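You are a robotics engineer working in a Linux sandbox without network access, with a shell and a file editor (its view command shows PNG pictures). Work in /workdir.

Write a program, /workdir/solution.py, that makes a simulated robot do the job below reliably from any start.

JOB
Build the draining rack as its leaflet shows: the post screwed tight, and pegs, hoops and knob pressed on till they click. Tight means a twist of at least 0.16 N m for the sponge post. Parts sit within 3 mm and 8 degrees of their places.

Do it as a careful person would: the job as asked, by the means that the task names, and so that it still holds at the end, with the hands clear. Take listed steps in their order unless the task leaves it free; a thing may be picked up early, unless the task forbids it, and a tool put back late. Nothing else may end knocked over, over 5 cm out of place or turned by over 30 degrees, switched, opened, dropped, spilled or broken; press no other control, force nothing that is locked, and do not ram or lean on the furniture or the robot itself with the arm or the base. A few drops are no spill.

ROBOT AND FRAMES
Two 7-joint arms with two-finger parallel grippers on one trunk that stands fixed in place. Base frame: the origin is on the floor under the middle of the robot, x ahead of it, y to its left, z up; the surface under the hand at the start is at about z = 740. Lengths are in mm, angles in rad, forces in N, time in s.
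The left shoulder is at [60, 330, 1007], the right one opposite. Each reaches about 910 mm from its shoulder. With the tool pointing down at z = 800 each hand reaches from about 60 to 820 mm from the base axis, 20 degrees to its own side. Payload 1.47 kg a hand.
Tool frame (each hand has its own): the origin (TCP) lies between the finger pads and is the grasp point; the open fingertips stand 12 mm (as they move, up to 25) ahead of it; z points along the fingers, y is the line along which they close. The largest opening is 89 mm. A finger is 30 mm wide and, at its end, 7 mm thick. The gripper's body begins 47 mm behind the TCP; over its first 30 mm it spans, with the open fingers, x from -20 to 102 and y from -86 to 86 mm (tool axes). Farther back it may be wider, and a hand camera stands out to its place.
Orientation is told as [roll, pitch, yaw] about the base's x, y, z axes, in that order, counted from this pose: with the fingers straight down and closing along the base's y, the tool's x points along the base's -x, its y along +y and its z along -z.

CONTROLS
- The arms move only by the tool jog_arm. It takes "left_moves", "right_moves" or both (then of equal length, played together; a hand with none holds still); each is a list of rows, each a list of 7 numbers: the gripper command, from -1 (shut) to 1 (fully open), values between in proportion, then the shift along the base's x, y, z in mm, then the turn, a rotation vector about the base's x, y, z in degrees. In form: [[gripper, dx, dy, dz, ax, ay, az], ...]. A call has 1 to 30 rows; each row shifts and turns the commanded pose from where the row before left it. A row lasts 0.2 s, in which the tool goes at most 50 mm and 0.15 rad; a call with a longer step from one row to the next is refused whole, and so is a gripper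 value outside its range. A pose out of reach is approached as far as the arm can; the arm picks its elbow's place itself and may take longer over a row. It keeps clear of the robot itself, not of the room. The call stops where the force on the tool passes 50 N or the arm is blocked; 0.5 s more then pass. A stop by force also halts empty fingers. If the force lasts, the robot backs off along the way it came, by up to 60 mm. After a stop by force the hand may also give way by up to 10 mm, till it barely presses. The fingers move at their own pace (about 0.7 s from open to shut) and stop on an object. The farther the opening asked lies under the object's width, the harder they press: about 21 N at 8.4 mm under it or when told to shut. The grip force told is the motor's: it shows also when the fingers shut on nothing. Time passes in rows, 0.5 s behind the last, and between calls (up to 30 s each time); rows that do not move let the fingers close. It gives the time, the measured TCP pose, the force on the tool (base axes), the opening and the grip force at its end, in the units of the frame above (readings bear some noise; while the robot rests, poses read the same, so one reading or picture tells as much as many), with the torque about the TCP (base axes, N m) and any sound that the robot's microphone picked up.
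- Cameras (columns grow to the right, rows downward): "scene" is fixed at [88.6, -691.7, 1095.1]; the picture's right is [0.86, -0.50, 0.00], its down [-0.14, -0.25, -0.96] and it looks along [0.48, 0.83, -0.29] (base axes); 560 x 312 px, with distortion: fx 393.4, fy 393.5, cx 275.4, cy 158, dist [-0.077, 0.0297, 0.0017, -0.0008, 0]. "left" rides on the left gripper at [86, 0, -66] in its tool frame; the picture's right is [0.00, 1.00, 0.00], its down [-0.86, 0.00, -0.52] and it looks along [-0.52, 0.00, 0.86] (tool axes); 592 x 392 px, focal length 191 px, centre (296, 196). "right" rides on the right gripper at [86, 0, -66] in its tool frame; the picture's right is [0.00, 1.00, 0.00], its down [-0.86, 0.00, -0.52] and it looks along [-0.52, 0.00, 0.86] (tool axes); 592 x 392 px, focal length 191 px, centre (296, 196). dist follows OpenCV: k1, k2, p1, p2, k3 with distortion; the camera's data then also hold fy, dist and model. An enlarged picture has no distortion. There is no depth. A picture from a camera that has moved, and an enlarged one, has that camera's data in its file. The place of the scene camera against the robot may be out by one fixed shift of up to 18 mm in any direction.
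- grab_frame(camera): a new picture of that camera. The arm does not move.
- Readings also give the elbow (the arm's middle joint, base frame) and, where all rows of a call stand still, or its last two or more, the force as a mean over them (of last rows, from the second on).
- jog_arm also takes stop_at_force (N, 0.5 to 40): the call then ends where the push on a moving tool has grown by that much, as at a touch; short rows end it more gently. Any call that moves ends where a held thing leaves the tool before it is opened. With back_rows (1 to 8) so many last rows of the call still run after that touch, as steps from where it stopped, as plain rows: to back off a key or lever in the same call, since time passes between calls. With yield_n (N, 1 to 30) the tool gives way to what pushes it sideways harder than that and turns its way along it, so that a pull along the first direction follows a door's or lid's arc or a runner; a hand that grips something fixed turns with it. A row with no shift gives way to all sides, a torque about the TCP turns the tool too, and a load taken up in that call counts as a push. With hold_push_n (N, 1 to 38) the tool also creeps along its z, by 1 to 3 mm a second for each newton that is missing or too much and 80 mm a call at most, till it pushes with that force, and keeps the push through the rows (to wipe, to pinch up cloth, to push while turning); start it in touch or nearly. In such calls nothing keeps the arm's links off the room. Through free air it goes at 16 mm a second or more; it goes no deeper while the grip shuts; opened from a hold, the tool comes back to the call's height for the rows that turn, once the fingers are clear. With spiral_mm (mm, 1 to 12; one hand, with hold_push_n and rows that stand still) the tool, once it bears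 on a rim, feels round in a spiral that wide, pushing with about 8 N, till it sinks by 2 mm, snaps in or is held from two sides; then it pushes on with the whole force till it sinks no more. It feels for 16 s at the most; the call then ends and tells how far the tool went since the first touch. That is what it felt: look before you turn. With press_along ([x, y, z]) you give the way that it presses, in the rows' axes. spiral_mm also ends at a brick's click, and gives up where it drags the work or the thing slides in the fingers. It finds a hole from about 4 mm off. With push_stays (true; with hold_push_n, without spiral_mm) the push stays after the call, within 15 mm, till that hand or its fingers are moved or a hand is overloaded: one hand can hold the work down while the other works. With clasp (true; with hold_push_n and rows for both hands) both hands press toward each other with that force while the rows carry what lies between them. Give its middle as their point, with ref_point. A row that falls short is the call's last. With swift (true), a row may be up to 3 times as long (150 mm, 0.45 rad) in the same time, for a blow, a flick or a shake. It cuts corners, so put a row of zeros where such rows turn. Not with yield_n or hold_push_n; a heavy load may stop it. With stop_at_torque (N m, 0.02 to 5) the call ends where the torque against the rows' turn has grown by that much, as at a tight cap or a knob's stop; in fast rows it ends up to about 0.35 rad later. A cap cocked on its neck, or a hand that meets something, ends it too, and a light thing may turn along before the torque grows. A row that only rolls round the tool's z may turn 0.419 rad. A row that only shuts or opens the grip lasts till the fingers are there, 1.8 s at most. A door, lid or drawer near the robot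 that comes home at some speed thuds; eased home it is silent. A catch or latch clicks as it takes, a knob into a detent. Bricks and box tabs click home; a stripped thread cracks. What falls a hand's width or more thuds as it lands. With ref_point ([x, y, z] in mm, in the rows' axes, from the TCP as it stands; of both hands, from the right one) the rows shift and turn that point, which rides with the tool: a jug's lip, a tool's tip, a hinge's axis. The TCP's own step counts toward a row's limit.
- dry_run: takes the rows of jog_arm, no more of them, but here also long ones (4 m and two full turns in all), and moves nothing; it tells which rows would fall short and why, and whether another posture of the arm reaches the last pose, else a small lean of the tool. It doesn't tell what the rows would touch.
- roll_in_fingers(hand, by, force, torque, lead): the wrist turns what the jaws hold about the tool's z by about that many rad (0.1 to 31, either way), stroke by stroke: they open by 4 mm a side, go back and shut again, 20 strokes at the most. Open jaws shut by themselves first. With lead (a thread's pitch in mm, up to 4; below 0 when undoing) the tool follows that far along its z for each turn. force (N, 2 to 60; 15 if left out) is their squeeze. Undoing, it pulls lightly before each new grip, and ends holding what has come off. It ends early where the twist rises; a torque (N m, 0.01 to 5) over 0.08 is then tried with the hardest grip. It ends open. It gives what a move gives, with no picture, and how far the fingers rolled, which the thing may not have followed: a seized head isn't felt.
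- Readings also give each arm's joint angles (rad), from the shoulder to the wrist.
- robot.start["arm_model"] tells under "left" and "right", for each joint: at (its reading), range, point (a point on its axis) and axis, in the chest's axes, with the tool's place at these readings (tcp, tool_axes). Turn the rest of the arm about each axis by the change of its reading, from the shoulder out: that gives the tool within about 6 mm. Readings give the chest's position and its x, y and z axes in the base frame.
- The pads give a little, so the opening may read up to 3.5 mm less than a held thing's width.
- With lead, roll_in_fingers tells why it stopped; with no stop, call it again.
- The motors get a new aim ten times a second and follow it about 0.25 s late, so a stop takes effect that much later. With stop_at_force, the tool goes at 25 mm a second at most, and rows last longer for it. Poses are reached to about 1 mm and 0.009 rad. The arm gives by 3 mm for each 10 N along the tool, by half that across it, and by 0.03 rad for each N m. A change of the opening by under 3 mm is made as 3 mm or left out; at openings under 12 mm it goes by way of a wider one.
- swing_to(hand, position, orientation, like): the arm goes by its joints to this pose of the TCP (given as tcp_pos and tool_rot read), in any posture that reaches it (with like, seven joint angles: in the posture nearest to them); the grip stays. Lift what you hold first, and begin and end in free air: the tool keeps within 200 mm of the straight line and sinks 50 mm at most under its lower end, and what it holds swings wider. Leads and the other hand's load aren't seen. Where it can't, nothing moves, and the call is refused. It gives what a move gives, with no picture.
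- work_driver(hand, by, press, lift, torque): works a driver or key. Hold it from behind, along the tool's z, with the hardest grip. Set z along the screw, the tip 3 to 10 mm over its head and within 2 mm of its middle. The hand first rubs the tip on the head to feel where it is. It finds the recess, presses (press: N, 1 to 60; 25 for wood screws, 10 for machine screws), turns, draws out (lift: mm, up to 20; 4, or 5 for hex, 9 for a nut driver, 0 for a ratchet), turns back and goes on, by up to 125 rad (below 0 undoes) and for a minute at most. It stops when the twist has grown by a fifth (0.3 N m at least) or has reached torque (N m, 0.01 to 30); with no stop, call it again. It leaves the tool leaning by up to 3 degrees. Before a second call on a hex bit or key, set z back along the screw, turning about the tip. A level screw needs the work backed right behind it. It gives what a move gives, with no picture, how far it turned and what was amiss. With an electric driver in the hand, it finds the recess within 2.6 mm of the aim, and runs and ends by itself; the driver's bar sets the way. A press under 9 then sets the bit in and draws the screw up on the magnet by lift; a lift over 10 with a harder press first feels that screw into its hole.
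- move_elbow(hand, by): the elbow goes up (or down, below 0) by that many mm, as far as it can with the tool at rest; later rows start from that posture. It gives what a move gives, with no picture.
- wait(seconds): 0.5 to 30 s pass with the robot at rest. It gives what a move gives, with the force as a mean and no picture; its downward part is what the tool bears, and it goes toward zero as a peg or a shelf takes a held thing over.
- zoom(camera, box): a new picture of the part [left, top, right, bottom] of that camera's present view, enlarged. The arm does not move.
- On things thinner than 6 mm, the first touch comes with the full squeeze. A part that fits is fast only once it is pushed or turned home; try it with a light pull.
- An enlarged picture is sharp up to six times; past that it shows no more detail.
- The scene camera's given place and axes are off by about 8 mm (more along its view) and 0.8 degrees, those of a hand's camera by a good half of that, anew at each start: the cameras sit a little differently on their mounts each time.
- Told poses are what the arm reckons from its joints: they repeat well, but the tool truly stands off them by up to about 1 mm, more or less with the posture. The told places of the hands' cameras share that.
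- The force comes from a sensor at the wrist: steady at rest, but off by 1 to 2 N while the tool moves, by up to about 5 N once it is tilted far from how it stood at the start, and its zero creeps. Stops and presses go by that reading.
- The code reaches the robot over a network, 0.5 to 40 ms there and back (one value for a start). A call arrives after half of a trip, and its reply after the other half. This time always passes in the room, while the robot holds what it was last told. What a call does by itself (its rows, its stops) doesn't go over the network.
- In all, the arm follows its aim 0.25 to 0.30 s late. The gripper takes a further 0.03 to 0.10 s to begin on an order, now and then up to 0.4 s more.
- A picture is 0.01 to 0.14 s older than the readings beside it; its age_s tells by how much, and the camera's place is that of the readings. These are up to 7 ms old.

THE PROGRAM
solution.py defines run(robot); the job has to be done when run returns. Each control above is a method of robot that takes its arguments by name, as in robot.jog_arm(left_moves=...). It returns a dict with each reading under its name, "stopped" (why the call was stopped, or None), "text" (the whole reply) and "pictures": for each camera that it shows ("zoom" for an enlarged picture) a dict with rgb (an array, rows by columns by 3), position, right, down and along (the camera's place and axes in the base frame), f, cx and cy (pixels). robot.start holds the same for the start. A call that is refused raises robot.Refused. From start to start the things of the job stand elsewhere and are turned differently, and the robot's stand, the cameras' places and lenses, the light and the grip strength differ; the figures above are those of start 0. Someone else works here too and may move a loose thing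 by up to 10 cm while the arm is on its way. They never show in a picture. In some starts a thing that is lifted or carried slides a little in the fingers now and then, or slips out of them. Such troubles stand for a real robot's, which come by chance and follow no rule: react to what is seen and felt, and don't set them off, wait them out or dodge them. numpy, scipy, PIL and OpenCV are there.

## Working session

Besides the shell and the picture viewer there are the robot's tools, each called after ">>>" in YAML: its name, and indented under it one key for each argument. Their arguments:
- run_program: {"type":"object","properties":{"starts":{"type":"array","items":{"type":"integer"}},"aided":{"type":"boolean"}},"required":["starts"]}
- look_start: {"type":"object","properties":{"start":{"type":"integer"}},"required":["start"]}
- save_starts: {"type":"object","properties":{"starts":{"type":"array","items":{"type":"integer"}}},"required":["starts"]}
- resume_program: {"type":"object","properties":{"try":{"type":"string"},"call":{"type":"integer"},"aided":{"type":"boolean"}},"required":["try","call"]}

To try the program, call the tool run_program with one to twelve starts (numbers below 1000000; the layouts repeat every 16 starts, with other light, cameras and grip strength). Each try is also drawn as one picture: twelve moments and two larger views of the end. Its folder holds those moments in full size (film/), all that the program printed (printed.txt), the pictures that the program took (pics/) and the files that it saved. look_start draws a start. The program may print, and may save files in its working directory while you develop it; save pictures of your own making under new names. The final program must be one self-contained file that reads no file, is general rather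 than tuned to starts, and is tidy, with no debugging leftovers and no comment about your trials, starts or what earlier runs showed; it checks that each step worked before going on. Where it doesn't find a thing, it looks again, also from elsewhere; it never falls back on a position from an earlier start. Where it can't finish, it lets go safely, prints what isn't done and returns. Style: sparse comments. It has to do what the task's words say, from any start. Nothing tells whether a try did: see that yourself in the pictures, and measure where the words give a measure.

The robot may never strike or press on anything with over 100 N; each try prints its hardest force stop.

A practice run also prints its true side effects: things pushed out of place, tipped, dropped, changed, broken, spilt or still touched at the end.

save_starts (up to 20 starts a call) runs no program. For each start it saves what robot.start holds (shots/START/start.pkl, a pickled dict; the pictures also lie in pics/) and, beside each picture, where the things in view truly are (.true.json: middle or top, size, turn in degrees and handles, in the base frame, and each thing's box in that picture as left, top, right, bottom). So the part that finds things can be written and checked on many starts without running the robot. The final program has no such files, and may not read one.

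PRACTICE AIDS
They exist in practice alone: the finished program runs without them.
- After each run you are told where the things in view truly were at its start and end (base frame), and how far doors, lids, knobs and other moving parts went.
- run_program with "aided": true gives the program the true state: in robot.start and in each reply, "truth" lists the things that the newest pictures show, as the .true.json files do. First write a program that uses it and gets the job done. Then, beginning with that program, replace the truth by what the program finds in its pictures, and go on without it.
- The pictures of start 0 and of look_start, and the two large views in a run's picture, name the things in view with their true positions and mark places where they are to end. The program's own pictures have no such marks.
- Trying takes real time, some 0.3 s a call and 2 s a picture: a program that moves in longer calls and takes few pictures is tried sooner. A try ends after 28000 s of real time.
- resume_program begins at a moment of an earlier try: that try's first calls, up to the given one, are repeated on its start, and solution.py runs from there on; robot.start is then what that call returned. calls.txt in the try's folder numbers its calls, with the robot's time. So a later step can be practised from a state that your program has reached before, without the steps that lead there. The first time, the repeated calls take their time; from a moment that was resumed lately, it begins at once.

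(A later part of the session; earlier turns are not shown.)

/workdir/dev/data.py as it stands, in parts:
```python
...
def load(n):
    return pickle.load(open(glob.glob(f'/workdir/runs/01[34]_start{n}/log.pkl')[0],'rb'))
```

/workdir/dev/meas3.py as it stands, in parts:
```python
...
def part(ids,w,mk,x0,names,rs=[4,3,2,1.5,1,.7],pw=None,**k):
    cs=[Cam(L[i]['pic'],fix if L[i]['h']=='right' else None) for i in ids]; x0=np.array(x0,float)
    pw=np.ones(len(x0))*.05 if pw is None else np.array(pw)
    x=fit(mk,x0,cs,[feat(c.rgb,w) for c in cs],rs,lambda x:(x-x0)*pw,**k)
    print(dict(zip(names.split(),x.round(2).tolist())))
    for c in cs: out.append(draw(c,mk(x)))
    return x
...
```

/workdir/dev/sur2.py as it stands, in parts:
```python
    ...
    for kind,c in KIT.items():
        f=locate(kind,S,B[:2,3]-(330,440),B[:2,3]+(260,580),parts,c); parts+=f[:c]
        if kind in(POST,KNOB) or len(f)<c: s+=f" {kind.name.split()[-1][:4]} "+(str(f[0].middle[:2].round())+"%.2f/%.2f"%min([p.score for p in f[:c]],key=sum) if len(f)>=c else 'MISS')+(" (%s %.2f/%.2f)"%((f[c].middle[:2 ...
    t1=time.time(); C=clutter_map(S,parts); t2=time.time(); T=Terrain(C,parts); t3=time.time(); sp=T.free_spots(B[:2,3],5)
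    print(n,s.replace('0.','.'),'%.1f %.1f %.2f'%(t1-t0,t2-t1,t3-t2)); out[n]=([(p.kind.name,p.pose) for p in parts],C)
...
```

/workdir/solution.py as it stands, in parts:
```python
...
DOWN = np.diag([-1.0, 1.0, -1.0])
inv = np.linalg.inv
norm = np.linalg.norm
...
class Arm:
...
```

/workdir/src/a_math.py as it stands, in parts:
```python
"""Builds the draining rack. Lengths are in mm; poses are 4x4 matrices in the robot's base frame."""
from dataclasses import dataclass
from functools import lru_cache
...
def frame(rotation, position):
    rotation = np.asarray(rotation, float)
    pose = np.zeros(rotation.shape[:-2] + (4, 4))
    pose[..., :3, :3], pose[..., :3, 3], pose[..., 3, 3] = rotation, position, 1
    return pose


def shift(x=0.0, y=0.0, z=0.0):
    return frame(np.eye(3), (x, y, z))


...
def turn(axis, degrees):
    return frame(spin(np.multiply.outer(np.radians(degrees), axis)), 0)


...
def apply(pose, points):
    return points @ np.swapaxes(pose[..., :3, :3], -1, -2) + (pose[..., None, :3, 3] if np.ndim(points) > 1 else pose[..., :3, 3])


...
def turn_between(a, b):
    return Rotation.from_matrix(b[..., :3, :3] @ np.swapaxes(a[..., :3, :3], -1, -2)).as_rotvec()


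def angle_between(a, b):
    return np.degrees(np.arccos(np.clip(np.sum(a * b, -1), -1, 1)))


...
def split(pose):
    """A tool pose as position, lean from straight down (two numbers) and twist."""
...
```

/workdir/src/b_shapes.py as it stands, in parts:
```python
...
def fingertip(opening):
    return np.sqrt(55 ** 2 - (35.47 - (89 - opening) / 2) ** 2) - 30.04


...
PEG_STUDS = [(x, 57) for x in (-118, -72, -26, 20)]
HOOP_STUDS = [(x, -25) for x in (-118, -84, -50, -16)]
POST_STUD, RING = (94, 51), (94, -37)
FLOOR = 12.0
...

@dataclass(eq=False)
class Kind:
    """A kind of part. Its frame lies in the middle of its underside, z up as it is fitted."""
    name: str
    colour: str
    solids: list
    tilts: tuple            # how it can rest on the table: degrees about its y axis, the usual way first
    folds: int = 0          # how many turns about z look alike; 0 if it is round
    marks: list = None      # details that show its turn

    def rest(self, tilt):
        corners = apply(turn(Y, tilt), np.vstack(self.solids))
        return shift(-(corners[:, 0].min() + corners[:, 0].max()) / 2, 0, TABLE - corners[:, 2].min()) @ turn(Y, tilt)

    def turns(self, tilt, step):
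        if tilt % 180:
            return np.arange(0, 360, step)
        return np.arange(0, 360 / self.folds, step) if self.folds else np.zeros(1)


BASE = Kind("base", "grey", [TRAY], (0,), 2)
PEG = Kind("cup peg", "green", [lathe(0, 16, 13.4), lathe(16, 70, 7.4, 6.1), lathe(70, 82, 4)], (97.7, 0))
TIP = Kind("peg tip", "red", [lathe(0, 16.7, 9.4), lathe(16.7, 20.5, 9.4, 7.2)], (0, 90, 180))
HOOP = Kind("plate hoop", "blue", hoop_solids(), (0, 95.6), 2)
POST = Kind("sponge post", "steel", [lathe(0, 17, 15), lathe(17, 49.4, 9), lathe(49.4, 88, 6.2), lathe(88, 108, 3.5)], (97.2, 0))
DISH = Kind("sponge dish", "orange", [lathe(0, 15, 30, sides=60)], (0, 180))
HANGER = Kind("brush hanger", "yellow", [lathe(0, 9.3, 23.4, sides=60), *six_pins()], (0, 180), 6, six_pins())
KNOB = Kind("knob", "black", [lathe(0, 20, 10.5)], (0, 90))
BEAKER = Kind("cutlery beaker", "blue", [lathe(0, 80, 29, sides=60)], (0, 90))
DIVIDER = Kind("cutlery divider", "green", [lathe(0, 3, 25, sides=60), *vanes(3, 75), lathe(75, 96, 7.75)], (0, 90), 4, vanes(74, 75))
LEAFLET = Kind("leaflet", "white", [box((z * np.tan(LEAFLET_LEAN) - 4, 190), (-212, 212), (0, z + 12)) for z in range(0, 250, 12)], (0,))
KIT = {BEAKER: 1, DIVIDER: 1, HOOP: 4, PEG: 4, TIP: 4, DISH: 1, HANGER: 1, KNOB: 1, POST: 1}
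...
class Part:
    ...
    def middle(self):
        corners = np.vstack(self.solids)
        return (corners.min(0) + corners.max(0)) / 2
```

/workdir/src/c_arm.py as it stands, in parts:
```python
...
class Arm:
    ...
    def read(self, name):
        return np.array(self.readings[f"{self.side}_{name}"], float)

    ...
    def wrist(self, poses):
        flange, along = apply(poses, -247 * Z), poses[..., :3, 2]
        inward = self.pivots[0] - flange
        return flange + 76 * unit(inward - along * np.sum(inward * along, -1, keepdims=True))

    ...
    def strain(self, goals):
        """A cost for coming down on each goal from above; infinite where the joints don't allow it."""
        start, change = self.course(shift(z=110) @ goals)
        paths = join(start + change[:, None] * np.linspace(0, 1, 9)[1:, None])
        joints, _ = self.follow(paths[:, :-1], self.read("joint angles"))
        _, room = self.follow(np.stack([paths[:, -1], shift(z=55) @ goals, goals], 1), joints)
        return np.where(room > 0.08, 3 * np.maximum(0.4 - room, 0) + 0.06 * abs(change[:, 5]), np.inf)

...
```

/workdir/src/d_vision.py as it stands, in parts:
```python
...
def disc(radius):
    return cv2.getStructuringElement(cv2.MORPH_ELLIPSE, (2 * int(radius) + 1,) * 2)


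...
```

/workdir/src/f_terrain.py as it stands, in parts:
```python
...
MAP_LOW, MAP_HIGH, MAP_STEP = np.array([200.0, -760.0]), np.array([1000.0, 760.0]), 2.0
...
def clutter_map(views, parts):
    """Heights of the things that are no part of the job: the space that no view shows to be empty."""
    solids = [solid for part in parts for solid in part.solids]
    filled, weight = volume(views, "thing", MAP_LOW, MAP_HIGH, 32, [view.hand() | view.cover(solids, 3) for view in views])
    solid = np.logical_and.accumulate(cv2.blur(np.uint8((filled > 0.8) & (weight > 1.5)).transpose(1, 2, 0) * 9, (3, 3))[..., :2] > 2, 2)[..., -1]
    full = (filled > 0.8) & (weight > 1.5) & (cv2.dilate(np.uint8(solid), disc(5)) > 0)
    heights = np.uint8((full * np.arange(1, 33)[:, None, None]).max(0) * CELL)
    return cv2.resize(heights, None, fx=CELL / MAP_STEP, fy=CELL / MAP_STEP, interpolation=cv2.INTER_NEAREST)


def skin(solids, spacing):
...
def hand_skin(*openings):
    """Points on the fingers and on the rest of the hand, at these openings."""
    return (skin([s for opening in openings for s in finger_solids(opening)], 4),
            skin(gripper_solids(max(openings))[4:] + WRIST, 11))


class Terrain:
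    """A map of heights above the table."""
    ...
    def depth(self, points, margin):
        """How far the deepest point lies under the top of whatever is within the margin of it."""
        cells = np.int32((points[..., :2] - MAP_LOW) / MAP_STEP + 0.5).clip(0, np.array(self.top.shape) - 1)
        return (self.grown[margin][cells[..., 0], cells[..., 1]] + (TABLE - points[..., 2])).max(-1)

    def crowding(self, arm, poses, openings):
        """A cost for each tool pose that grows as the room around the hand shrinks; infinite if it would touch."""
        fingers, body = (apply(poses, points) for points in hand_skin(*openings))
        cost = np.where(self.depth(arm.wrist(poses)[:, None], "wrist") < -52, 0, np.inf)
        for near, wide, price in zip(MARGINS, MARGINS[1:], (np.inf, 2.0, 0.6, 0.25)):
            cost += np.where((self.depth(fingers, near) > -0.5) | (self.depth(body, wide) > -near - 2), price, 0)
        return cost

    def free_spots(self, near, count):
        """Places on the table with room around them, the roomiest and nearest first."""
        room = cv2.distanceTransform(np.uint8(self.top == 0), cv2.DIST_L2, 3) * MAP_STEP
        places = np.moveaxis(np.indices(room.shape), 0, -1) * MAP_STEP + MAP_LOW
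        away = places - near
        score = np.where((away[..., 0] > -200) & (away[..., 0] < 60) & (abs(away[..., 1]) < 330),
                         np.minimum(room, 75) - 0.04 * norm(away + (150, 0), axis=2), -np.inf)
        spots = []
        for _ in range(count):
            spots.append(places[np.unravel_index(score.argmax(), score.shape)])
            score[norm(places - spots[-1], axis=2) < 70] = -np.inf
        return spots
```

```bash
cd /workdir; cat > src/g_plan.py <<'E'
# ---------------------------------------------------------------- ways to hold and to move a part

PAD = 15.5


@dataclass(eq=False)
class Grip:
    pose: np.ndarray        # of the tool, in the part's frame
    centre: np.ndarray      # between the pads: x along them, y across them, z along the part
    width: float
    price: float
    fits: bool              # whether the part can be fitted in this grip

    @property
    def gap(self):
        return self.width + 14


def make_grip(lean, corner, out, height, width, heading=0, side=1, price=0.0, fits=True):
    """The tool leans by lean from the part's axis; the pads' upper (1) or lower (-1) corner is at this height and this far out from it."""
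    pose = (turn(Z, heading) @ shift(out, 0, height) @ turn(Y, -lean) @ frame(np.diag([side, -side, -1]), 0)
            @ shift(-side * corner * PAD, 0, -fingertip(width)))
    centre = turn(Z, heading) @ shift(z=height - corner * 5)
    return Grip(pose, centre, width, price + 0.008 * min(lean, 45) + 0.15 * (side < 0), fits)


def from_above(height, width, headings=(0,), leans=(0, 15, 30, 45), **more):
    return [make_grip(lean, -1, -PAD * (1 - 0.85 * lean / 45) * np.cos(np.radians(lean)), height, width, heading, side, **more)
            for lean in leans for side in ((1, -1) if lean else (1,)) for heading in headings]


def from_aside(middle, bite, width, leans, headings=(0,), **more):
    """Grips on a lying part: the pads meet it about a middle height and reach down past its axis by bite."""
    grips = []
    for lean in leans:
        corner = 1 if lean <= 90 else -1
        slope = np.tan(np.radians(min(lean, 180 - lean, 89)))
        height = middle + corner * min(PAD, bite * (slope - 1 / slope) / 2)
        grips += [make_grip(lean, corner, bite, height, width, heading, side, **more) for heading in headings for side in (1, -1)]
    return grips


def hoop_grips():
    """On the bar and a little way into one bend, so that the hoop can't swing; a lying hoop is taken by a leg."""
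    grips = [make_grip(lean, -1, 0.32 * lean - 25.5, 66 - 0.3 * lean, 5.7, 90, side) for lean in (0, 15, 30, 45) for side in (1, -1)]
    grips.append(make_grip(0, -1, -5.5, 66, 5.7, 90))
    for grip in grips:
        grip.centre = turn(Z, 90) @ shift(z=75)
    for grip in from_aside(48, 4, 5.7, (45, 60), fits=False):
        grips += [Grip(shift(y=y) @ grip.pose, shift(y=y) @ grip.centre, 5.7, grip.price, False) for y in (-35, 35)]
    return grips


FLAT = (30, 45, 60, 90, 120, 135, 150)
GRIPS = {
    PEG: from_aside(45, 7, 13.4, (45, 55, 65, 75)) + from_aside(45, 7, 13.4, (30, 90, 110, 135, 150), fits=False) + from_above(38, 13.6),
    TIP: from_above(3, 18.5) + from_aside(11, 7, 18.5, (60, 75)) + from_aside(9, 7, 18.5, (90, 120), fits=False)
    + [make_grip(135, -1, 7, 0, 18.5, fits=False), make_grip(45, 1, 7, 20, 18.5, fits=False)],
    HOOP: hoop_grips(),
    POST: from_above(54, 12.7, leans=(0,)) + from_above(54, 12.7, leans=(15, 30), fits=False)
    + from_aside(40, 9, 17.7, (30, 45, 55, 65, 75, 90, 110, 135, 150), fits=False),
    DISH: from_above(3, 60) + from_aside(7, 8, 60, (45, 90, 135), fits=False),
    HANGER: from_above(2.5, 46.8, range(0, 60, 15), (0, 15, 30)) + from_aside(5, 8, 46.8, (45, 90, 135), fits=False),
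    KNOB: from_above(8, 21, leans=(0, 15, 30)) + from_aside(10, 8, 21, (90,), fits=False) + [make_grip(45, 1, 8, 20, 21, fits=False)],
    BEAKER: from_above(55, 58) + from_aside(60, 10, 58, (45, 60)) + from_aside(45, 10, 58, (90, 120), fits=False),
    DIVIDER: from_above(81, 15.5, range(0, 90, 15), (0, 15, 30)) + from_aside(88, 5, 15.5, (30, 45, 90), fits=False),
}


def alike(kind, pose):
    """The poses in which a part of this kind looks as it does in the given one."""
    count = kind.folds or 24
    return pose @ turn(Z, np.arange(count) * 360 / count)


class Planner:
    def __init__(self, arms):
        self.arms, self.failed = arms, []

    def costs(self, arm, poses, openings, terrain):
        """What it costs to bring an open hand to each of these tool poses."""
        cost = np.full(len(poses), np.inf)
        lean = angle_between(poses[:, :3, 2], -Z)
        able = np.flatnonzero((lean < 77) & (abs(poses[:, 2, 1]) < 0.15) & (norm(arm.wrist(poses) - arm.pivots[0], axis=1) < STRETCH + 10))
        if len(able):
            cost[able] = terrain.crowding(arm, poses[able], openings) + (lean[able] / 70) ** 4
        for other, pose in self.failed:
            cost += 2 * (other is arm) * (norm((poses - pose)[:, :3, 3], axis=1) < 40) * (norm(turn_between(pose, poses), axis=1) < 0.3)
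        return cost

    def options(self, kind, poses, terrain, ways):
        """For each of a part's poses and each way (arm, grip) to hold it: the least cost, and the tool's pose for it."""
        variants = np.array([alike(kind, pose) for pose in poses])
        tools = np.array([variants @ grip.pose for _, grip in ways])
        cost = np.array([self.costs(arm, tool.reshape(-1, 4, 4), (grip.width, grip.gap), terrain).reshape(tool.shape[:2])
                         for (arm, grip), tool in zip(ways, tools)])
        for arm in self.arms:
            chosen = np.isfinite(cost) & (cost <= cost.min(2, keepdims=True) + 3) & np.array([a is arm for a, _ in ways])[:, None, None]
            if chosen.any():
                cost[chosen] += arm.strain(tools[chosen])
            cost[~chosen & np.array([a is arm for a, _ in ways])[:, None, None]] = np.inf
        best = cost.argmin(2)[..., None, None, None]
        return cost.min(2).T, np.swapaxes(np.take_along_axis(tools, best, 2)[:, :, 0], 0, 1)

    def plan(self, part, seat, terrain, rests=(), busy=None):
        """The first move on the cheapest way from where a part is to its seat, by way of rests on the table if need be."""
        ways = [(arm, grip) for arm in self.arms for grip in GRIPS[part.kind]]
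        price = np.array([grip.price + 0.3 * (arm is not busy) for arm, grip in ways])
        cost, tools = self.options(part.kind, [part.pose, seat, *rests], terrain, ways)
        cost[1, [not grip.fits for _, grip in ways]] = np.inf
        legs = cost[:, None] + cost[None] + price + 2
        leg, togo = legs.min(2), np.where(np.arange(len(cost)) == 1, 0, np.inf)
        for _ in range(3):
            togo[2:] = (leg[2:, 1:] + togo[1:]).min(1)
        stop = 1 + np.argmin(leg[0, 1:] + togo[1:])
        way = legs[0, stop].argmin()
        return Move(leg[0, stop] + togo[stop], part, *ways[way], tools[0, way], tools[stop, way], stop == 1)


@dataclass(eq=False)
class Move:
    cost: float
    part: Part
    arm: Arm
    grip: Grip
    pick: np.ndarray
    place: np.ndarray
    final: bool
E
python3 - <<'E'
s=open('src/f_terrain.py').read()
a=s.index("    def free_spots(")
s=s[:a]+'''    def free_spots(self, area, near, count):
        """Places within the hull of some points that have room around them, the roomiest and nearest first."""
        inside = cv2.fillConvexPoly(np.zeros_like(self.top), cv2.convexHull(np.int32((area - MAP_LOW)[:, ::-1] / MAP_STEP)), 1)
        room = cv2.distanceTransform(np.uint8(self.top == 0) & cv2.dilate(inside, disc(20)), cv2.DIST_L2, 3) * MAP_STEP
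        places = np.moveaxis(np.indices(room.shape), 0, -1) * MAP_STEP + MAP_LOW
        score = np.minimum(room, 80) - 0.05 * norm(places - near, axis=2)
        spots = []
        for _ in range(count):
            spots.append(places[np.unravel_index(score.argmax(), score.shape)])
            score[norm(places - spots[-1], axis=2) < 90] = -np.inf
        return spots
'''
s=s.replace('''    full = (filled > 0.8) & (weight > 1.5) & (cv2.dilate(np.uint8(solid), disc(5)) > 0)
    heights = np.uint8((full * np.arange(1, 33)[:, None, None]).max(0) * CELL)
    return cv2.resize(heights, None, fx=CELL / MAP_STEP, fy=CELL / MAP_STEP, interpolation=cv2.INTER_NEAREST)
''','''    full = (filled > 0.8) & (weight > 1.5) & (cv2.dilate(np.uint8(solid), disc(5)) > 0)
    heights = np.uint8((full * np.arange(1, 33)[:, None, None]).max(0) * CELL)
    heights = cv2.resize(heights, None, fx=CELL / MAP_STEP, fy=CELL / MAP_STEP, interpolation=cv2.INTER_NEAREST)
    return heights * (Terrain(0 * heights, parts).grown[22] == 0)
''')
open('src/f_terrain.py','w').write(s)
s=open('src/b_shapes.py').read()
s=s.replace('''@dataclass(eq=False)
class Part:''','''@dataclass(eq=False)
class Seat:
    """A part's place on the base."""
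    kind: Kind
    pose: np.ndarray
    entry: float            # how far above its place the part meets the rack
    click: bool = False


STEPS = ([Seat(PEG, shift(x, y, FLOOR), 11.5, True) for x, y in PEG_STUDS]
         + [Seat(TIP, shift(x, y, 82), 12) for x, y in PEG_STUDS]
         + [Seat(HOOP, shift(x, y, FLOOR), 10, True) for x, y in HOOP_STUDS]
         + [Seat(POST, shift(*POST_STUD, FLOOR), 12), Seat(DISH, shift(*POST_STUD, 61.4), 58.6),
            Seat(HANGER, shift(*POST_STUD, 100), 20), Seat(KNOB, shift(*POST_STUD, 109.3), 10.7, True),
            Seat(BEAKER, shift(*RING, FLOOR), 9.2), Seat(DIVIDER, shift(*RING, 15.5), 76.5)])


@dataclass(eq=False)
class Part:''')
open('src/b_shapes.py','w').write(s)
E
cd dev; cat > plan1.py <<'E'
from sur2 import *
class FakeRobot:
    def __init__(s,d): s.start=dict(d['start']); s.start['pictures']={'left':None,'right':None}
P=pickle.load(open('sur2.pkl','rb')); K={k.name:k for k in [BASE,LEAFLET,*KIT]}
def world(n):
    d=load(n); r=FakeRobot(d); rd=dict(r.start); arms=[Arm(r,rd,s) for s in('left','right')]
    for a in arms:
        e=[e for e in d['log'] if e['side']==a.side and e['tag']=='survey'][0 if a.side=='right' else 3]
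        rd[a.side+'_tcp_pos']=e['tool'][:3,3]; rd[a.side+'_tool_rot']=Rotation.from_matrix(e['tool'][:3,:3]@DOWN).as_euler('xyz'); rd[a.side+'_joint angles']=e['q']
    parts=[Part(K[k],p) for k,p in P[n][0]]
    return arms,parts,P[n][1]
def desc(m):
    g=m.grip; return f"{m.arm.side[0]}{angle_between(g.pose[:3,2],-Z):.0f}{'+' if g.pose[2,0]>-.01 else '-'}{'' if m.final else '>'}:{m.cost-2:.1f}"
if __name__=='__main__':
  for n in [int(a) for a in sys.argv[1:]] or range(16,32):
    arms,parts,C=world(n); base=parts[0]; fixed=parts[:2]; loose=parts[2:]; pl=Planner(arms); s=f'{n}'; t0=time.time(); busy=None
    area=np.array([p.middle[:2] for p in loose]+[base.middle[:2]]); last=None
    for seat in STEPS:
        goal=base.pose@seat.pose
        if seat.kind is not last: s+=' |'+seat.kind.name.split()[-1][:3]; last=seat.kind
        for hop in range(3):
            ms=[]
            for p in loose:
                if p.kind is seat.kind:
                    T=Terrain(C,fixed+[o for o in loose if o is not p]); ms.append(pl.plan(p,goal,T,(),busy))
            m=min(ms,key=lambda m:m.cost)
            if m.cost>7:
                for p in [p for p in loose if p.kind is seat.kind]:
                    T=Terrain(C,fixed+[o for o in loose if o is not p])
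                    rests=[shift(*sp)@turn(Z,a)@p.kind.rest(t) for sp in T.free_spots(area,base.middle[:2]-(150,0),3) for t in p.kind.tilts for a in p.kind.turns(t,45)]
                    ms.append(pl.plan(p,goal,T,rests,busy))
                m=min(ms,key=lambda m:m.cost)
            s+=' '+desc(m); busy=m.arm
            if m.final or not np.isfinite(m.cost): break
            m.part.pose=m.place@inv(m.grip.pose)
        loose.remove(m.part); fixed.append(Part(seat.kind,goal))
    print(s,'%.0fs'%(time.time()-t0))
E
python3 sur2.py | cut -c1-150; python3 plan1.py 16 17
```

```text
16 |peg l65+:1.8 l45+:inf l45+:inf l45+:inf |tip l15+:1.0 l15+:1.0 l15+:1.1 l15-:4.5 |hoo l0+:0.0 l0+:0.9 l0+:1.7 l0+:inf |pos l0+:inf |dis l0+:inf |han l30+:0.3 |kno l30+:0.6 |bea r0+:0.3 |div r0+:0.0 12s
17 |peg r45-:1.8 l45+:inf l45+:inf l45+:inf |tip l15+:1.1 l15+:1.0 l15+:1.4 l0+:inf |hoo l0+:0.9 l45+>:4.0 l0+:0.9 l0+:inf l0+:inf |pos r45->:4.3 r0+:0.0 |dis l0+:inf |han r0+:0.3 |kno r15+:0.4 |bea r0+:0.0 |div r15+:0.1 15sTraceback (most recent call last):
  File "/workdir/dev/sur2.py", line 11, in <module>
    if n==16: print([ (inv(v.told_tool)@v.told)[:3,3] for v in V[::3]], (inv(V[0].told_tool)@V[0].told)[:3,:3].round(4).tolist())
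                           ^^^^^^^^^^^
AttributeError: 'View' object has no attribute 'told_tool'
```

```bash
cd /workdir/dev; sed -i '/if n==16: print/d; s/sp=T.free_spots(B\[:2,3\],5)/sp=T.free_spots(np.array([p.middle[:2] for p in parts[2:]]),B[:2,3]-(150,0),3)/; s/B\[:2,3\]-(330,440),B\[:2,3\]+(260,580)/B[:2,3]-(310,390),B[:2,3]+(290,(530 if kind is not POST else 400))/' sur2.py; python3 sur2.py | cut -c1-150; cat > plan2.py <<'E'
from plan1 import *
arms,parts,C=world(16); base=parts[0]; pl=Planner(arms)
loose=parts[2:]
for p in loose:
    if p.kind in (PEG,DISH):
        T=Terrain(C,[o for o in parts if o is not p]); ways=[(a,g) for a in arms for g in GRIPS[p.kind] if g.fits]
        c,t=pl.options(p.kind,[p.pose,base.pose@[s for s in STEPS if s.kind is p.kind][0].pose],T,ways)
        print(p.kind.name,p.middle,p.pose[:3,2]); print(c)
        g=GRIPS[p.kind][0]; tool=p.pose@g.pose; f,b=(apply(tool,x) for x in hand_skin(g.width,g.gap)); print(f[:,2].min(),b[:,2].min(),[T.depth(f,m) for m in MARGINS],[T.depth(b,m) for m in MARGINS],T.depth(arms[0].wrist(tool)[None],'wrist'))
E
python3 plan2.py
```

```text
16  knob [463. 141.].76/.77 ([-53. 408.] .63/.30) post [ 475. -17.].57/.57 ([ 71. 379.] .33/.26) 5.5 0.6 0.01
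17  knob [426. -3.].80/.94 ([ 35. 431.] .52/.34) post [ 495. -129.].60/.48 ([ 292. -258.] .41/.07) 5.2 0.5 0.01
18  knob [ 552. -215.].89/.59 ([ 36. 508.] .70/.36) post [ 431. -17.].53/.47 ([289. 331.] .49/.38) 5.3 0.6 0.01
19  knob [523. 142.].87/.94 ([-57. 401.] .58/.25) post [ 505. -349.].66/.36 5.3 0.5 0.01
20  knob [ 561. -265.].78/.75 ([ 59. 413.] .71/.33) post [ 71. -234.].59/.38 ([292. 341.] .44/.14) 5.2 0.5 0.01
21  knob [ 508. -332.].85/.78 ([-44. 414.] .53/.25) post [ 562. -488.].44/.68 ([-156.  385.] .41/.27) 5.4 0.6 0.01
22  knob [ 461. -191.].82/.89 ([ 37. 482.] .47/.40) post [ 375. -16.].66/.41 ([-74. 369.] .48/.22) 5.3 0.6 0.01
23  knob [ 542. -198.].87/.76 ([ 46. 416.] .60/.26) post [582. -48.].62/.60 ([ 292. -193.] .44/.50) 5.2 0.5 0.01
24  knob [ 456. -10.].73/.87 ([ 66. 49.] .57/.26) post [ 511. -359.].57/.33 ([265. 341.] .38/.17) 5.1 0.6 0.01
25  knob [422. -96.].88/.57 ([-58. 41.] .53/.31) post [ 594. -352.].56/.50 ([ 286. -268.] .37/.12) 5.7 0.6 0.01
26  knob [ 522. -279.].85/.80 ([-44. 414.] .68/.31) post [ 595. -208.].69/.52 ([ 276. -256.] .42/.21) 5.5 0.6 0.01
27  knob [ 498. -103.].76/.68 ([ 44. 498.] .72/.34) post [ 648. -296.].63/.34 ([ 277. -329.] .50/.20) 5.6 0.6 0.01
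28  knob [ 586. -302.].79/.83 ([-18. 416.] .56/.26) post [ 413. -306.].52/.31 ([-17. 158.] .45/.19) 5.7 0.6 0.01
29  knob [ 536. -177.].86/.88 ([ 44. 423.] .62/.38) post [ 671. -338.].61/.57 ([288. 394.] .48/.11) 5.8 0.6 0.01
30  knob [441. 125.].78/.61 ([-41. 41.] .67/.23) post [ 487. -253.].60/.45 5.6 0.6 0.01
31  knob [ 538. -116.].87/.64 ([ 6. 42.] .70/.38) post [ 941. -282.].48/.24 ([-237.  305.] .40/.21) 5.9 0.6 0.01
cup peg [423.23  70.11 754.38] [ 0.62 -0.77 -0.13]
[[ inf 0.71  inf 0.27 0.35 0.18 0.06 0.15  inf  inf  inf  inf  inf  inf  inf  inf 0.71  inf 0.27 0.35 0.18 0.06 0.15  inf  inf  inf  inf  inf  inf  inf]
 [0.18 0.55 0.39  inf 0.76  inf 2.21  inf 0.05 0.   0.08 0.04 0.16 0.17 0.3  0.18 0.53 0.4   inf 0.76  inf 2.26  inf  inf  inf  inf 0.05 0.15 0.17 0.27]]
744.0770161845389 723.1668821087935 [np.float64(-4.077016184538934), np.float64(-4.077016184538934), np.float64(-4.077016184538934), np.float64(-4.077016184538934), np.float64(-4.077016184538934)] [np.float64(30.833117891206484), np.float64(30.833117891206484), np.float64(30.833117891206484), np.float64(30.833117891206484), np.float64(30.833117891206484)] -217.0806842349416
cup peg [424.55 367.18 754.38] [-0.25 -0.96 -0.13]
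[[ inf  inf  inf  inf  inf  inf  inf  inf  inf  inf  inf  inf  inf  inf  inf  inf  inf  inf  inf  inf  inf  inf  inf  inf  inf  inf  inf  inf  inf  inf]
 [0.18 0.55 0.39  inf 0.76  inf 2.21  inf 0.05 0.   0.08 0.04 0.16 0.17 0.3  0.18 0.53 0.4   inf 0.76  inf 2.26  inf  inf  inf  inf 0.05 0.15 0.17 0.27]]
744.0770161845388 723.1668821087935 [np.float64(74.62435078062276), np.float64(76.135750394247), np.float64(80.135750394247), np.float64(91.83254273247246), np.float64(95.83254273247246)] [np.float64(16.833117891206484), np.float64(16.833117891206484), np.float64(16.833117891206484), np.float64(49.41028896923888), np.float64(57.59230191517486)] -75.9516631906613
cup peg [411.73 288.69 754.38] [-0.99 -0.06 -0.13]
[[ inf  inf  inf  inf  inf 0.95 0.49  inf  inf  inf  inf  inf  inf  inf  inf  inf  inf 3.18 0.14 0.24 0.05 0.2  0.02  inf  inf  inf  inf  inf  inf  inf]
 [0.18 0.55 0.39  inf 0.76  inf 2.21  inf 0.05 0.   0.08 0.04 0.16 0.17 0.3  0.18 0.53 0.4   inf 0.76  inf 2.26  inf  inf  inf  inf 0.05 0.15 0.17 0.27]]
744.0770161845389 723.1668821087935 [np.float64(-4.077016184538934), np.float64(-4.077016184538934), np.float64(-4.077016184538934), np.float64(-4.077016184538934), np.float64(5.832542732472348)] [np.float64(16.833117891206484), np.float64(16.833117891206484), np.float64(16.833117891206484), np.float64(16.833117891206484), np.float64(23.764134913473413)] -47.113847644938346
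cup peg [837.3  267.25 754.38] [-0.16  0.98 -0.13]
[[ inf  inf  inf  inf  inf  inf  inf  inf  inf  inf  inf  inf  inf  inf  inf  inf  inf  inf  inf  inf  inf  inf  inf  inf  inf  inf  inf  inf  inf  inf]
 [0.18 0.55 0.39  inf 0.76  inf 2.21  inf 0.05 0.   0.08 0.04 0.16 0.17 0.3  0.18 0.53 0.4   inf 0.76  inf 2.26  inf  inf  inf  inf 0.05 0.15 0.17 0.27]]
744.0770161845388 723.1668821087935 [np.float64(-4.07701618453882), np.float64(-4.07701618453882), np.float64(-4.07701618453882), np.float64(-4.07701618453882), np.float64(-4.07701618453882)] [np.float64(16.833117891206484), np.float64(16.833117891206484), np.float64(16.833117891206484), np.float64(16.833117891206484), np.float64(18.796459706033602)] -58.20884583971542
sponge dish [ 571.35 -329.63  747.5 ] [0. 0. 1.]
[[ inf  inf  inf  inf  inf  inf  inf 2.93  inf 0.35  inf  inf  inf  inf]
 [ inf 0.53 0.85 0.04 0.14 0.17 0.26 0.   0.   0.08 0.04 0.16 0.17 0.29]]
743.55 788.4885102904242 [np.float64(-3.5499999999999545), np.float64(-3.5499999999999545), np.float64(-3.2796645636121866), np.float64(0.14855715851501827), np.float64(109.96148970957586)] [np.float64(35.51148970957581), np.float64(76.08291828100437), np.float64(79.51148970957581), np.float64(79.51148970957581), np.float64(79.51148970957581)] -174.80544325699202
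```

```bash
cd /workdir/dev; python3 - <<'E'
import cv2
im=cv2.imread('/tmp/m.png'); print(im.shape)
E
```

```text
(996, 1888, 3)
```

View /tmp/m.png

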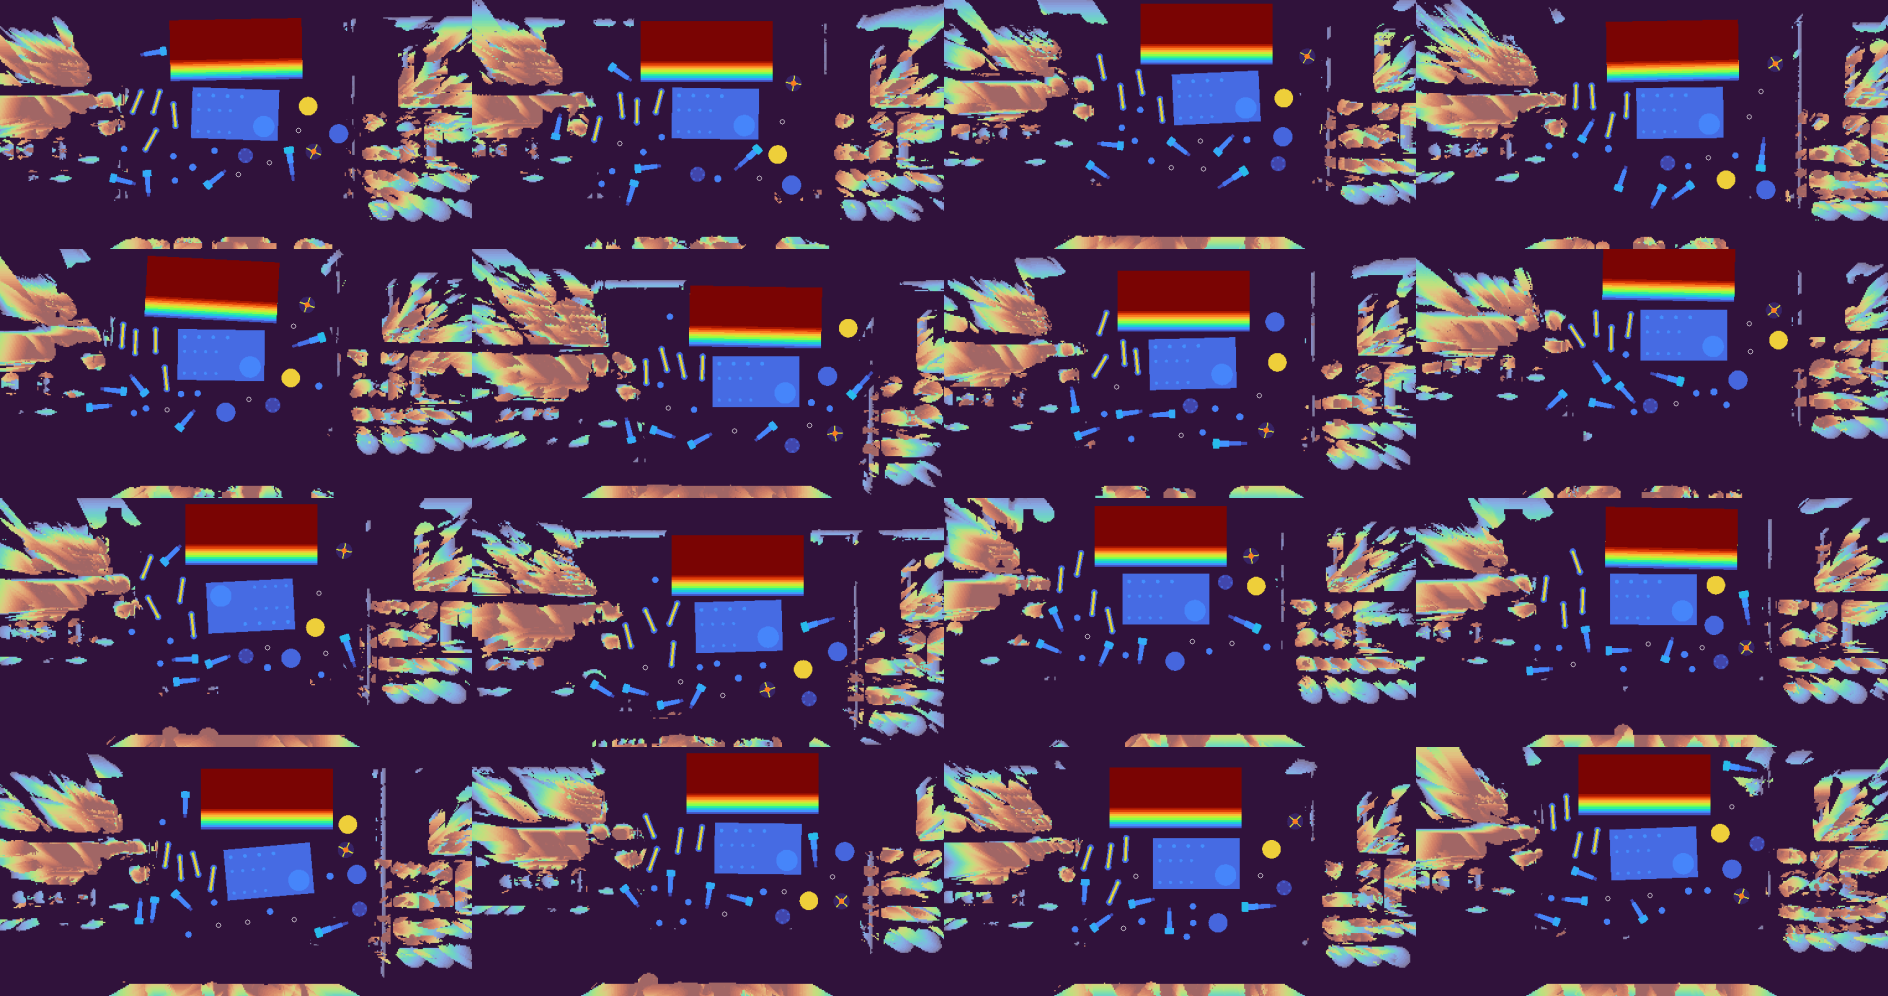

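```bash
cd /workdir; python3 - <<'E'
s=open('src/f_terrain.py').read()
a=s.index("    solid = np.logical_and"); b=s.index("    heights = cv2.resize")
s=s[:a]+'''    full = np.uint8((filled > 0.8) & (weight > 1.5))
    layer, heights = cv2.morphologyEx(full[:5].min(0), cv2.MORPH_OPEN, np.ones((4, 4), np.uint8)), np.zeros_like(full[0])
    for level, cells in enumerate(full):
        layer = cv2.morphologyEx(cells, cv2.MORPH_OPEN, np.ones((3, 3), np.uint8)) & cv2.dilate(layer, disc(1))
        heights[layer > 0] = (level + 1) * CELL
'''+s[b:]
s=s.replace("grown[22] == 0)","grown[15] == 0)")
open('src/f_terrain.py','w').write(s)
s=open('src/g_plan.py').read()
s=s.replace('''    fits: bool              # whether the part can be fitted in this grip

    @property
    def gap(self):
        return self.width + 14
''','''    fits: bool              # whether the part can be fitted in this grip
    skew: float = 0.0       # degrees by which the shutting fingers have to swing the part round

    @property
    def gap(self):
        return self.width + 14 + 0.5 * abs(self.skew)

    def on(self, poses):
        centre = frame(np.eye(3), 0) + (poses @ self.centre) * np.outer([1, 1, 1, 0], [0, 0, 0, 1])
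        return centre @ turn(Z, self.skew) @ inv(centre) @ poses @ self.pose
''')
s=s.replace('''FLAT = (30, 45, 60, 90, 120, 135, 150)
''','''def skewed(grips):
    return [replace(grip, skew=skew, price=grip.price + abs(skew) / 20, fits=False) for grip in grips for skew in (-44, -22, 22, 44)]


''')
s=s.replace("fits=False) + from_above(38, 13.6),","fits=False)\n    + skewed(from_aside(42, 7, 13.4, (50, 135))) + from_above(38, 13.6),")
s=s.replace("110, 135, 150), fits=False),\n    DISH","110, 135, 150), fits=False) + skewed(from_aside(40, 9, 17.7, (45, 140))),\n    DISH")
s=s.replace('''        tools = np.array([variants @ grip.pose for _, grip in ways])
''','''        tools = np.array([np.concatenate([grip.on(variants[:1]), variants[1:] @ grip.pose]) for _, grip in ways])
''')
s=s.replace("for arm in self.arms for grip in GRIPS[part.kind]]","for arm in self.arms for grip in GRIPS[part.kind] if len(rests) or grip.fits]")
s=s.replace('''        for arm in self.arms:
            chosen = np.isfinite(cost) & (cost <= cost.min(2, keepdims=True) + 3) & np.array([a is arm for a, _ in ways])[:, None, None]
            if chosen.any():
                cost[chosen] += arm.strain(tools[chosen])
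            cost[~chosen & np.array([a is arm for a, _ in ways])[:, None, None]] = np.inf
''','''        for arm in self.arms:
            chosen = np.isfinite(cost) & np.array([other is arm for other, _ in ways])[:, None, None]
            if chosen.any():
                cost[chosen] += arm.strain(tools[chosen])
''')
open('src/g_plan.py','w').write(s)
s=open('src/a_math.py').read()
s=s.replace("import dataclass","import dataclass, replace")
open('src/a_math.py','w').write(s)
E
cd dev; python3 sur2.py >/dev/null; cp /tmp/m.png /tmp/m1.png; sed -i 's/^    parts=\[Part(K/    parts=[Part(K/' plan1.py; (python3 plan1.py 16 17 18 19 20 21 22 23 > /tmp/a.txt &  python3 plan1.py 24 25 26 27 28 29 30 31 > /tmp/b.txt; wait); cat /tmp/a.txt /tmp/b.txt
```

```text
16 |peg r65+:1.7 r45-:1.4 r65+:1.5 l50->:5.8 l65+:1.3 |tip l15+:1.0 l15+:1.0 l15+:1.0 l30+:1.5 |hoo l0+:0.0 l0+:0.9 l0+:0.9 l0+:0.9 |pos l65+>:4.6 r0+:0.3 |dis r0+:0.9 |han r15+:0.1 |kno r15+:0.4 |bea r0+:0.0 |div r0+:0.0 7s
17 |peg r65+:1.6 r45-:1.4 l45+:inf l45+:inf |tip l15+:1.0 l15+:1.0 l15-:1.3 l30+:1.5 |hoo l0+:0.0 l0+:0.9 l0+:0.9 l45+>:3.7 l0+:0.9 |pos r45->:4.3 r0+:0.0 |dis r15+:0.5 |han r0+:0.1 |kno r15+:0.4 |bea r0+:0.0 |div r15+:0.1 9s
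18 |peg l65+:1.6 l65+:1.6 l45-:2.4 r45-:2.8 |tip r30+:1.2 r15+:1.2 r15+:1.0 r45+:2.5 |hoo r15+:0.1 l15+:1.3 l15+:1.0 l15+:1.5 |pos r75+>:5.7 r0+:1.0 |dis r15+:0.4 |han r15+:0.2 |kno r15+:0.4 |bea r0+:0.0 |div r30+:0.3 5s
19 |peg r65+:1.7 r65+:1.3 r45-:1.5 l110+>:6.7 l65+:1.2 |tip l15+:1.0 l15+:1.0 r15+:1.4 l30+:1.7 |hoo l0+:0.0 l0+:0.9 l0+:1.1 l0+:2.3 |pos r65+>:3.8 r0+:0.0 |dis r15+:0.5 |han r0+:0.1 |kno r0+:0.3 |bea r0+:0.0 |div r15+:0.3 6s
20 |peg l65+:1.8 l75+:2.1 l75+:3.5 l110+>:3.9 l65+:1.2 |tip l15+:1.0 l15+:1.0 l15+:1.0 l15+:1.0 |hoo l0+:0.0 l0+:0.9 l0+:0.9 l0+:0.9 |pos l0+:inf |dis l30-:0.9 |han l30+:0.3 |kno r15+:0.9 |bea r0+:0.0 |div r30+:0.3 6s
21 |peg l65+:1.5 l65+:1.3 l90->:3.9 l65+:1.3 l110+>:4.5 l65+:1.2 |tip l15+:1.0 r0+:1.4 r30+:1.5 l30-:1.8 |hoo l0+:0.0 l0+:0.9 l0+:1.1 l0+:1.7 |pos r65+>:3.9 r0+:0.0 |dis r15+:0.4 |han r0+:0.2 |kno r0+:0.3 |bea r15+:0.2 |div r0+:0.0 10s
22 |peg r45-:2.6 r65+:1.2 r65+:1.3 r135+>:5.1 r65+:1.3 |tip r30+:1.2 r15+:1.0 r15+:1.0 r15+:1.0 |hoo l0+:0.3 l0+:0.9 l0+:0.9 l30+:1.2 |pos l135+>:6.2 l65+>:3.6 r0+:0.3 |dis r15+:1.0 |han r0+:0.0 |kno r0+:0.4 |bea r0+:0.0 |div r0+:0.0 9s
23 |peg l65+:1.6 l65+:1.6 r45-:2.0 r135+>:4.0 r65+:1.3 |tip l30+:1.5 r30+:1.5 r30+:1.2 r30+:1.2 |hoo l15+:0.4 l15+:1.0 l15+:1.3 l30+:1.4 |pos l0+:inf |dis r15+:0.7 |han r15+:0.1 |kno r15+:0.5 |bea r0+:0.0 |div r30+:0.3 5s
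24 |peg r45-:1.5 r65+:1.5 l65+:1.8 l45+:inf |tip l15+:1.1 l15+:1.0 l15+:1.0 l15-:1.3 |hoo r15+:0.4 l30+:1.5 l30+:1.2 l15+:1.2 |pos r65+>:6.5 l0+:0.3 |dis l15+:0.4 |han l0+:0.2 |kno l0+:0.3 |bea r15+:0.4 |div r30+:0.3 7s
25 |peg l65+:2.2 l45-:2.3 r75+:3.3 r110->:3.9 r65+:1.3 |tip r15+:1.0 r0+:0.9 r0+:1.1 l30-:1.8 |hoo l0+:0.0 l0+:0.9 l0+:0.9 l45+:4.4 |pos r65+>:3.9 r0+:0.0 |dis r30-:0.8 |han r0+:0.5 |kno r0+:0.3 |bea r0+:0.0 |div r0+:0.0 7s
26 |peg r65+:1.9 l45-:2.0 l45-:1.7 r65+:2.5 |tip l15+:1.3 l15+:1.0 l15+:1.0 l30+:1.2 |hoo l0+:0.0 l0+:0.9 l15+:1.0 l45+>:3.7 l0+:0.9 |pos l0+:inf |dis r15+:0.7 |han r15+:0.5 |kno r15+:0.4 |bea r0+:0.0 |div r30+:0.3 5s
27 |peg r65+:1.5 r65+:1.6 r45-:1.7 r45-:2.1 |tip l15+:1.3 l15+:1.0 l30+:1.2 l30+:1.2 |hoo l0+:0.0 l0+:0.9 l15+:1.0 l0+:3.7 |pos l0+:inf |dis r15+:0.7 |han r15+:0.1 |kno r15+:0.4 |bea r0+:0.0 |div r0+:0.0 5s
28 |peg l65+:1.6 r75+:3.3 r135+>:4.7 r65+:1.3 l45+:inf |tip l0+:0.9 l15+:1.0 r0+:1.2 l30+:3.1 |hoo l0+:0.0 l0+:0.9 l0+:0.9 l0+:0.9 |pos r65+>:4.2 r0+:0.0 |dis r30-:0.9 |han r0+:0.1 |kno r0+:0.3 |bea r15-:0.6 |div r0+:0.0 9s
29 |peg r65+:1.9 r65+:1.2 r75+:2.2 l75+:3.0 |tip l30+:1.2 r15+:1.3 r15+:1.0 r15+:1.0 |hoo r15+:0.3 r30+:1.2 l15+:1.4 l45+>:4.0 r0+:1.2 |pos r45->:5.3 r0+:0.0 |dis r15+:0.4 |han r15+:0.2 |kno r15+:0.4 |bea r0+:0.0 |div r0+:0.0 5s
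30 |peg l45-:2.1 l75+:2.1 l65+:4.2 l110+>:3.7 l65+:1.2 |tip l30+:1.2 l30+:1.2 l15+:1.0 l30+:1.3 |hoo l0+:0.0 l0+:0.9 l0+:0.9 l15+:1.8 |pos r65+>:4.2 r0+:0.0 |dis r0+:0.9 |han r0+:0.0 |kno r0+:0.3 |bea r0+:0.0 |div r15+:0.2 7s
31 |peg l65+:1.8 l65+:1.3 l65+:1.5 l45-:1.8 |tip l15+:1.0 l15+:1.0 l15+:1.0 l30+:1.2 |hoo l0+:0.0 l0+:1.1 l15+:1.2 l15+:3.8 |pos l0+:inf |dis r15+:1.7 |han r15+:0.1 |kno r15+:0.4 |bea r0+:0.0 |div r0+:0.0 5s
```

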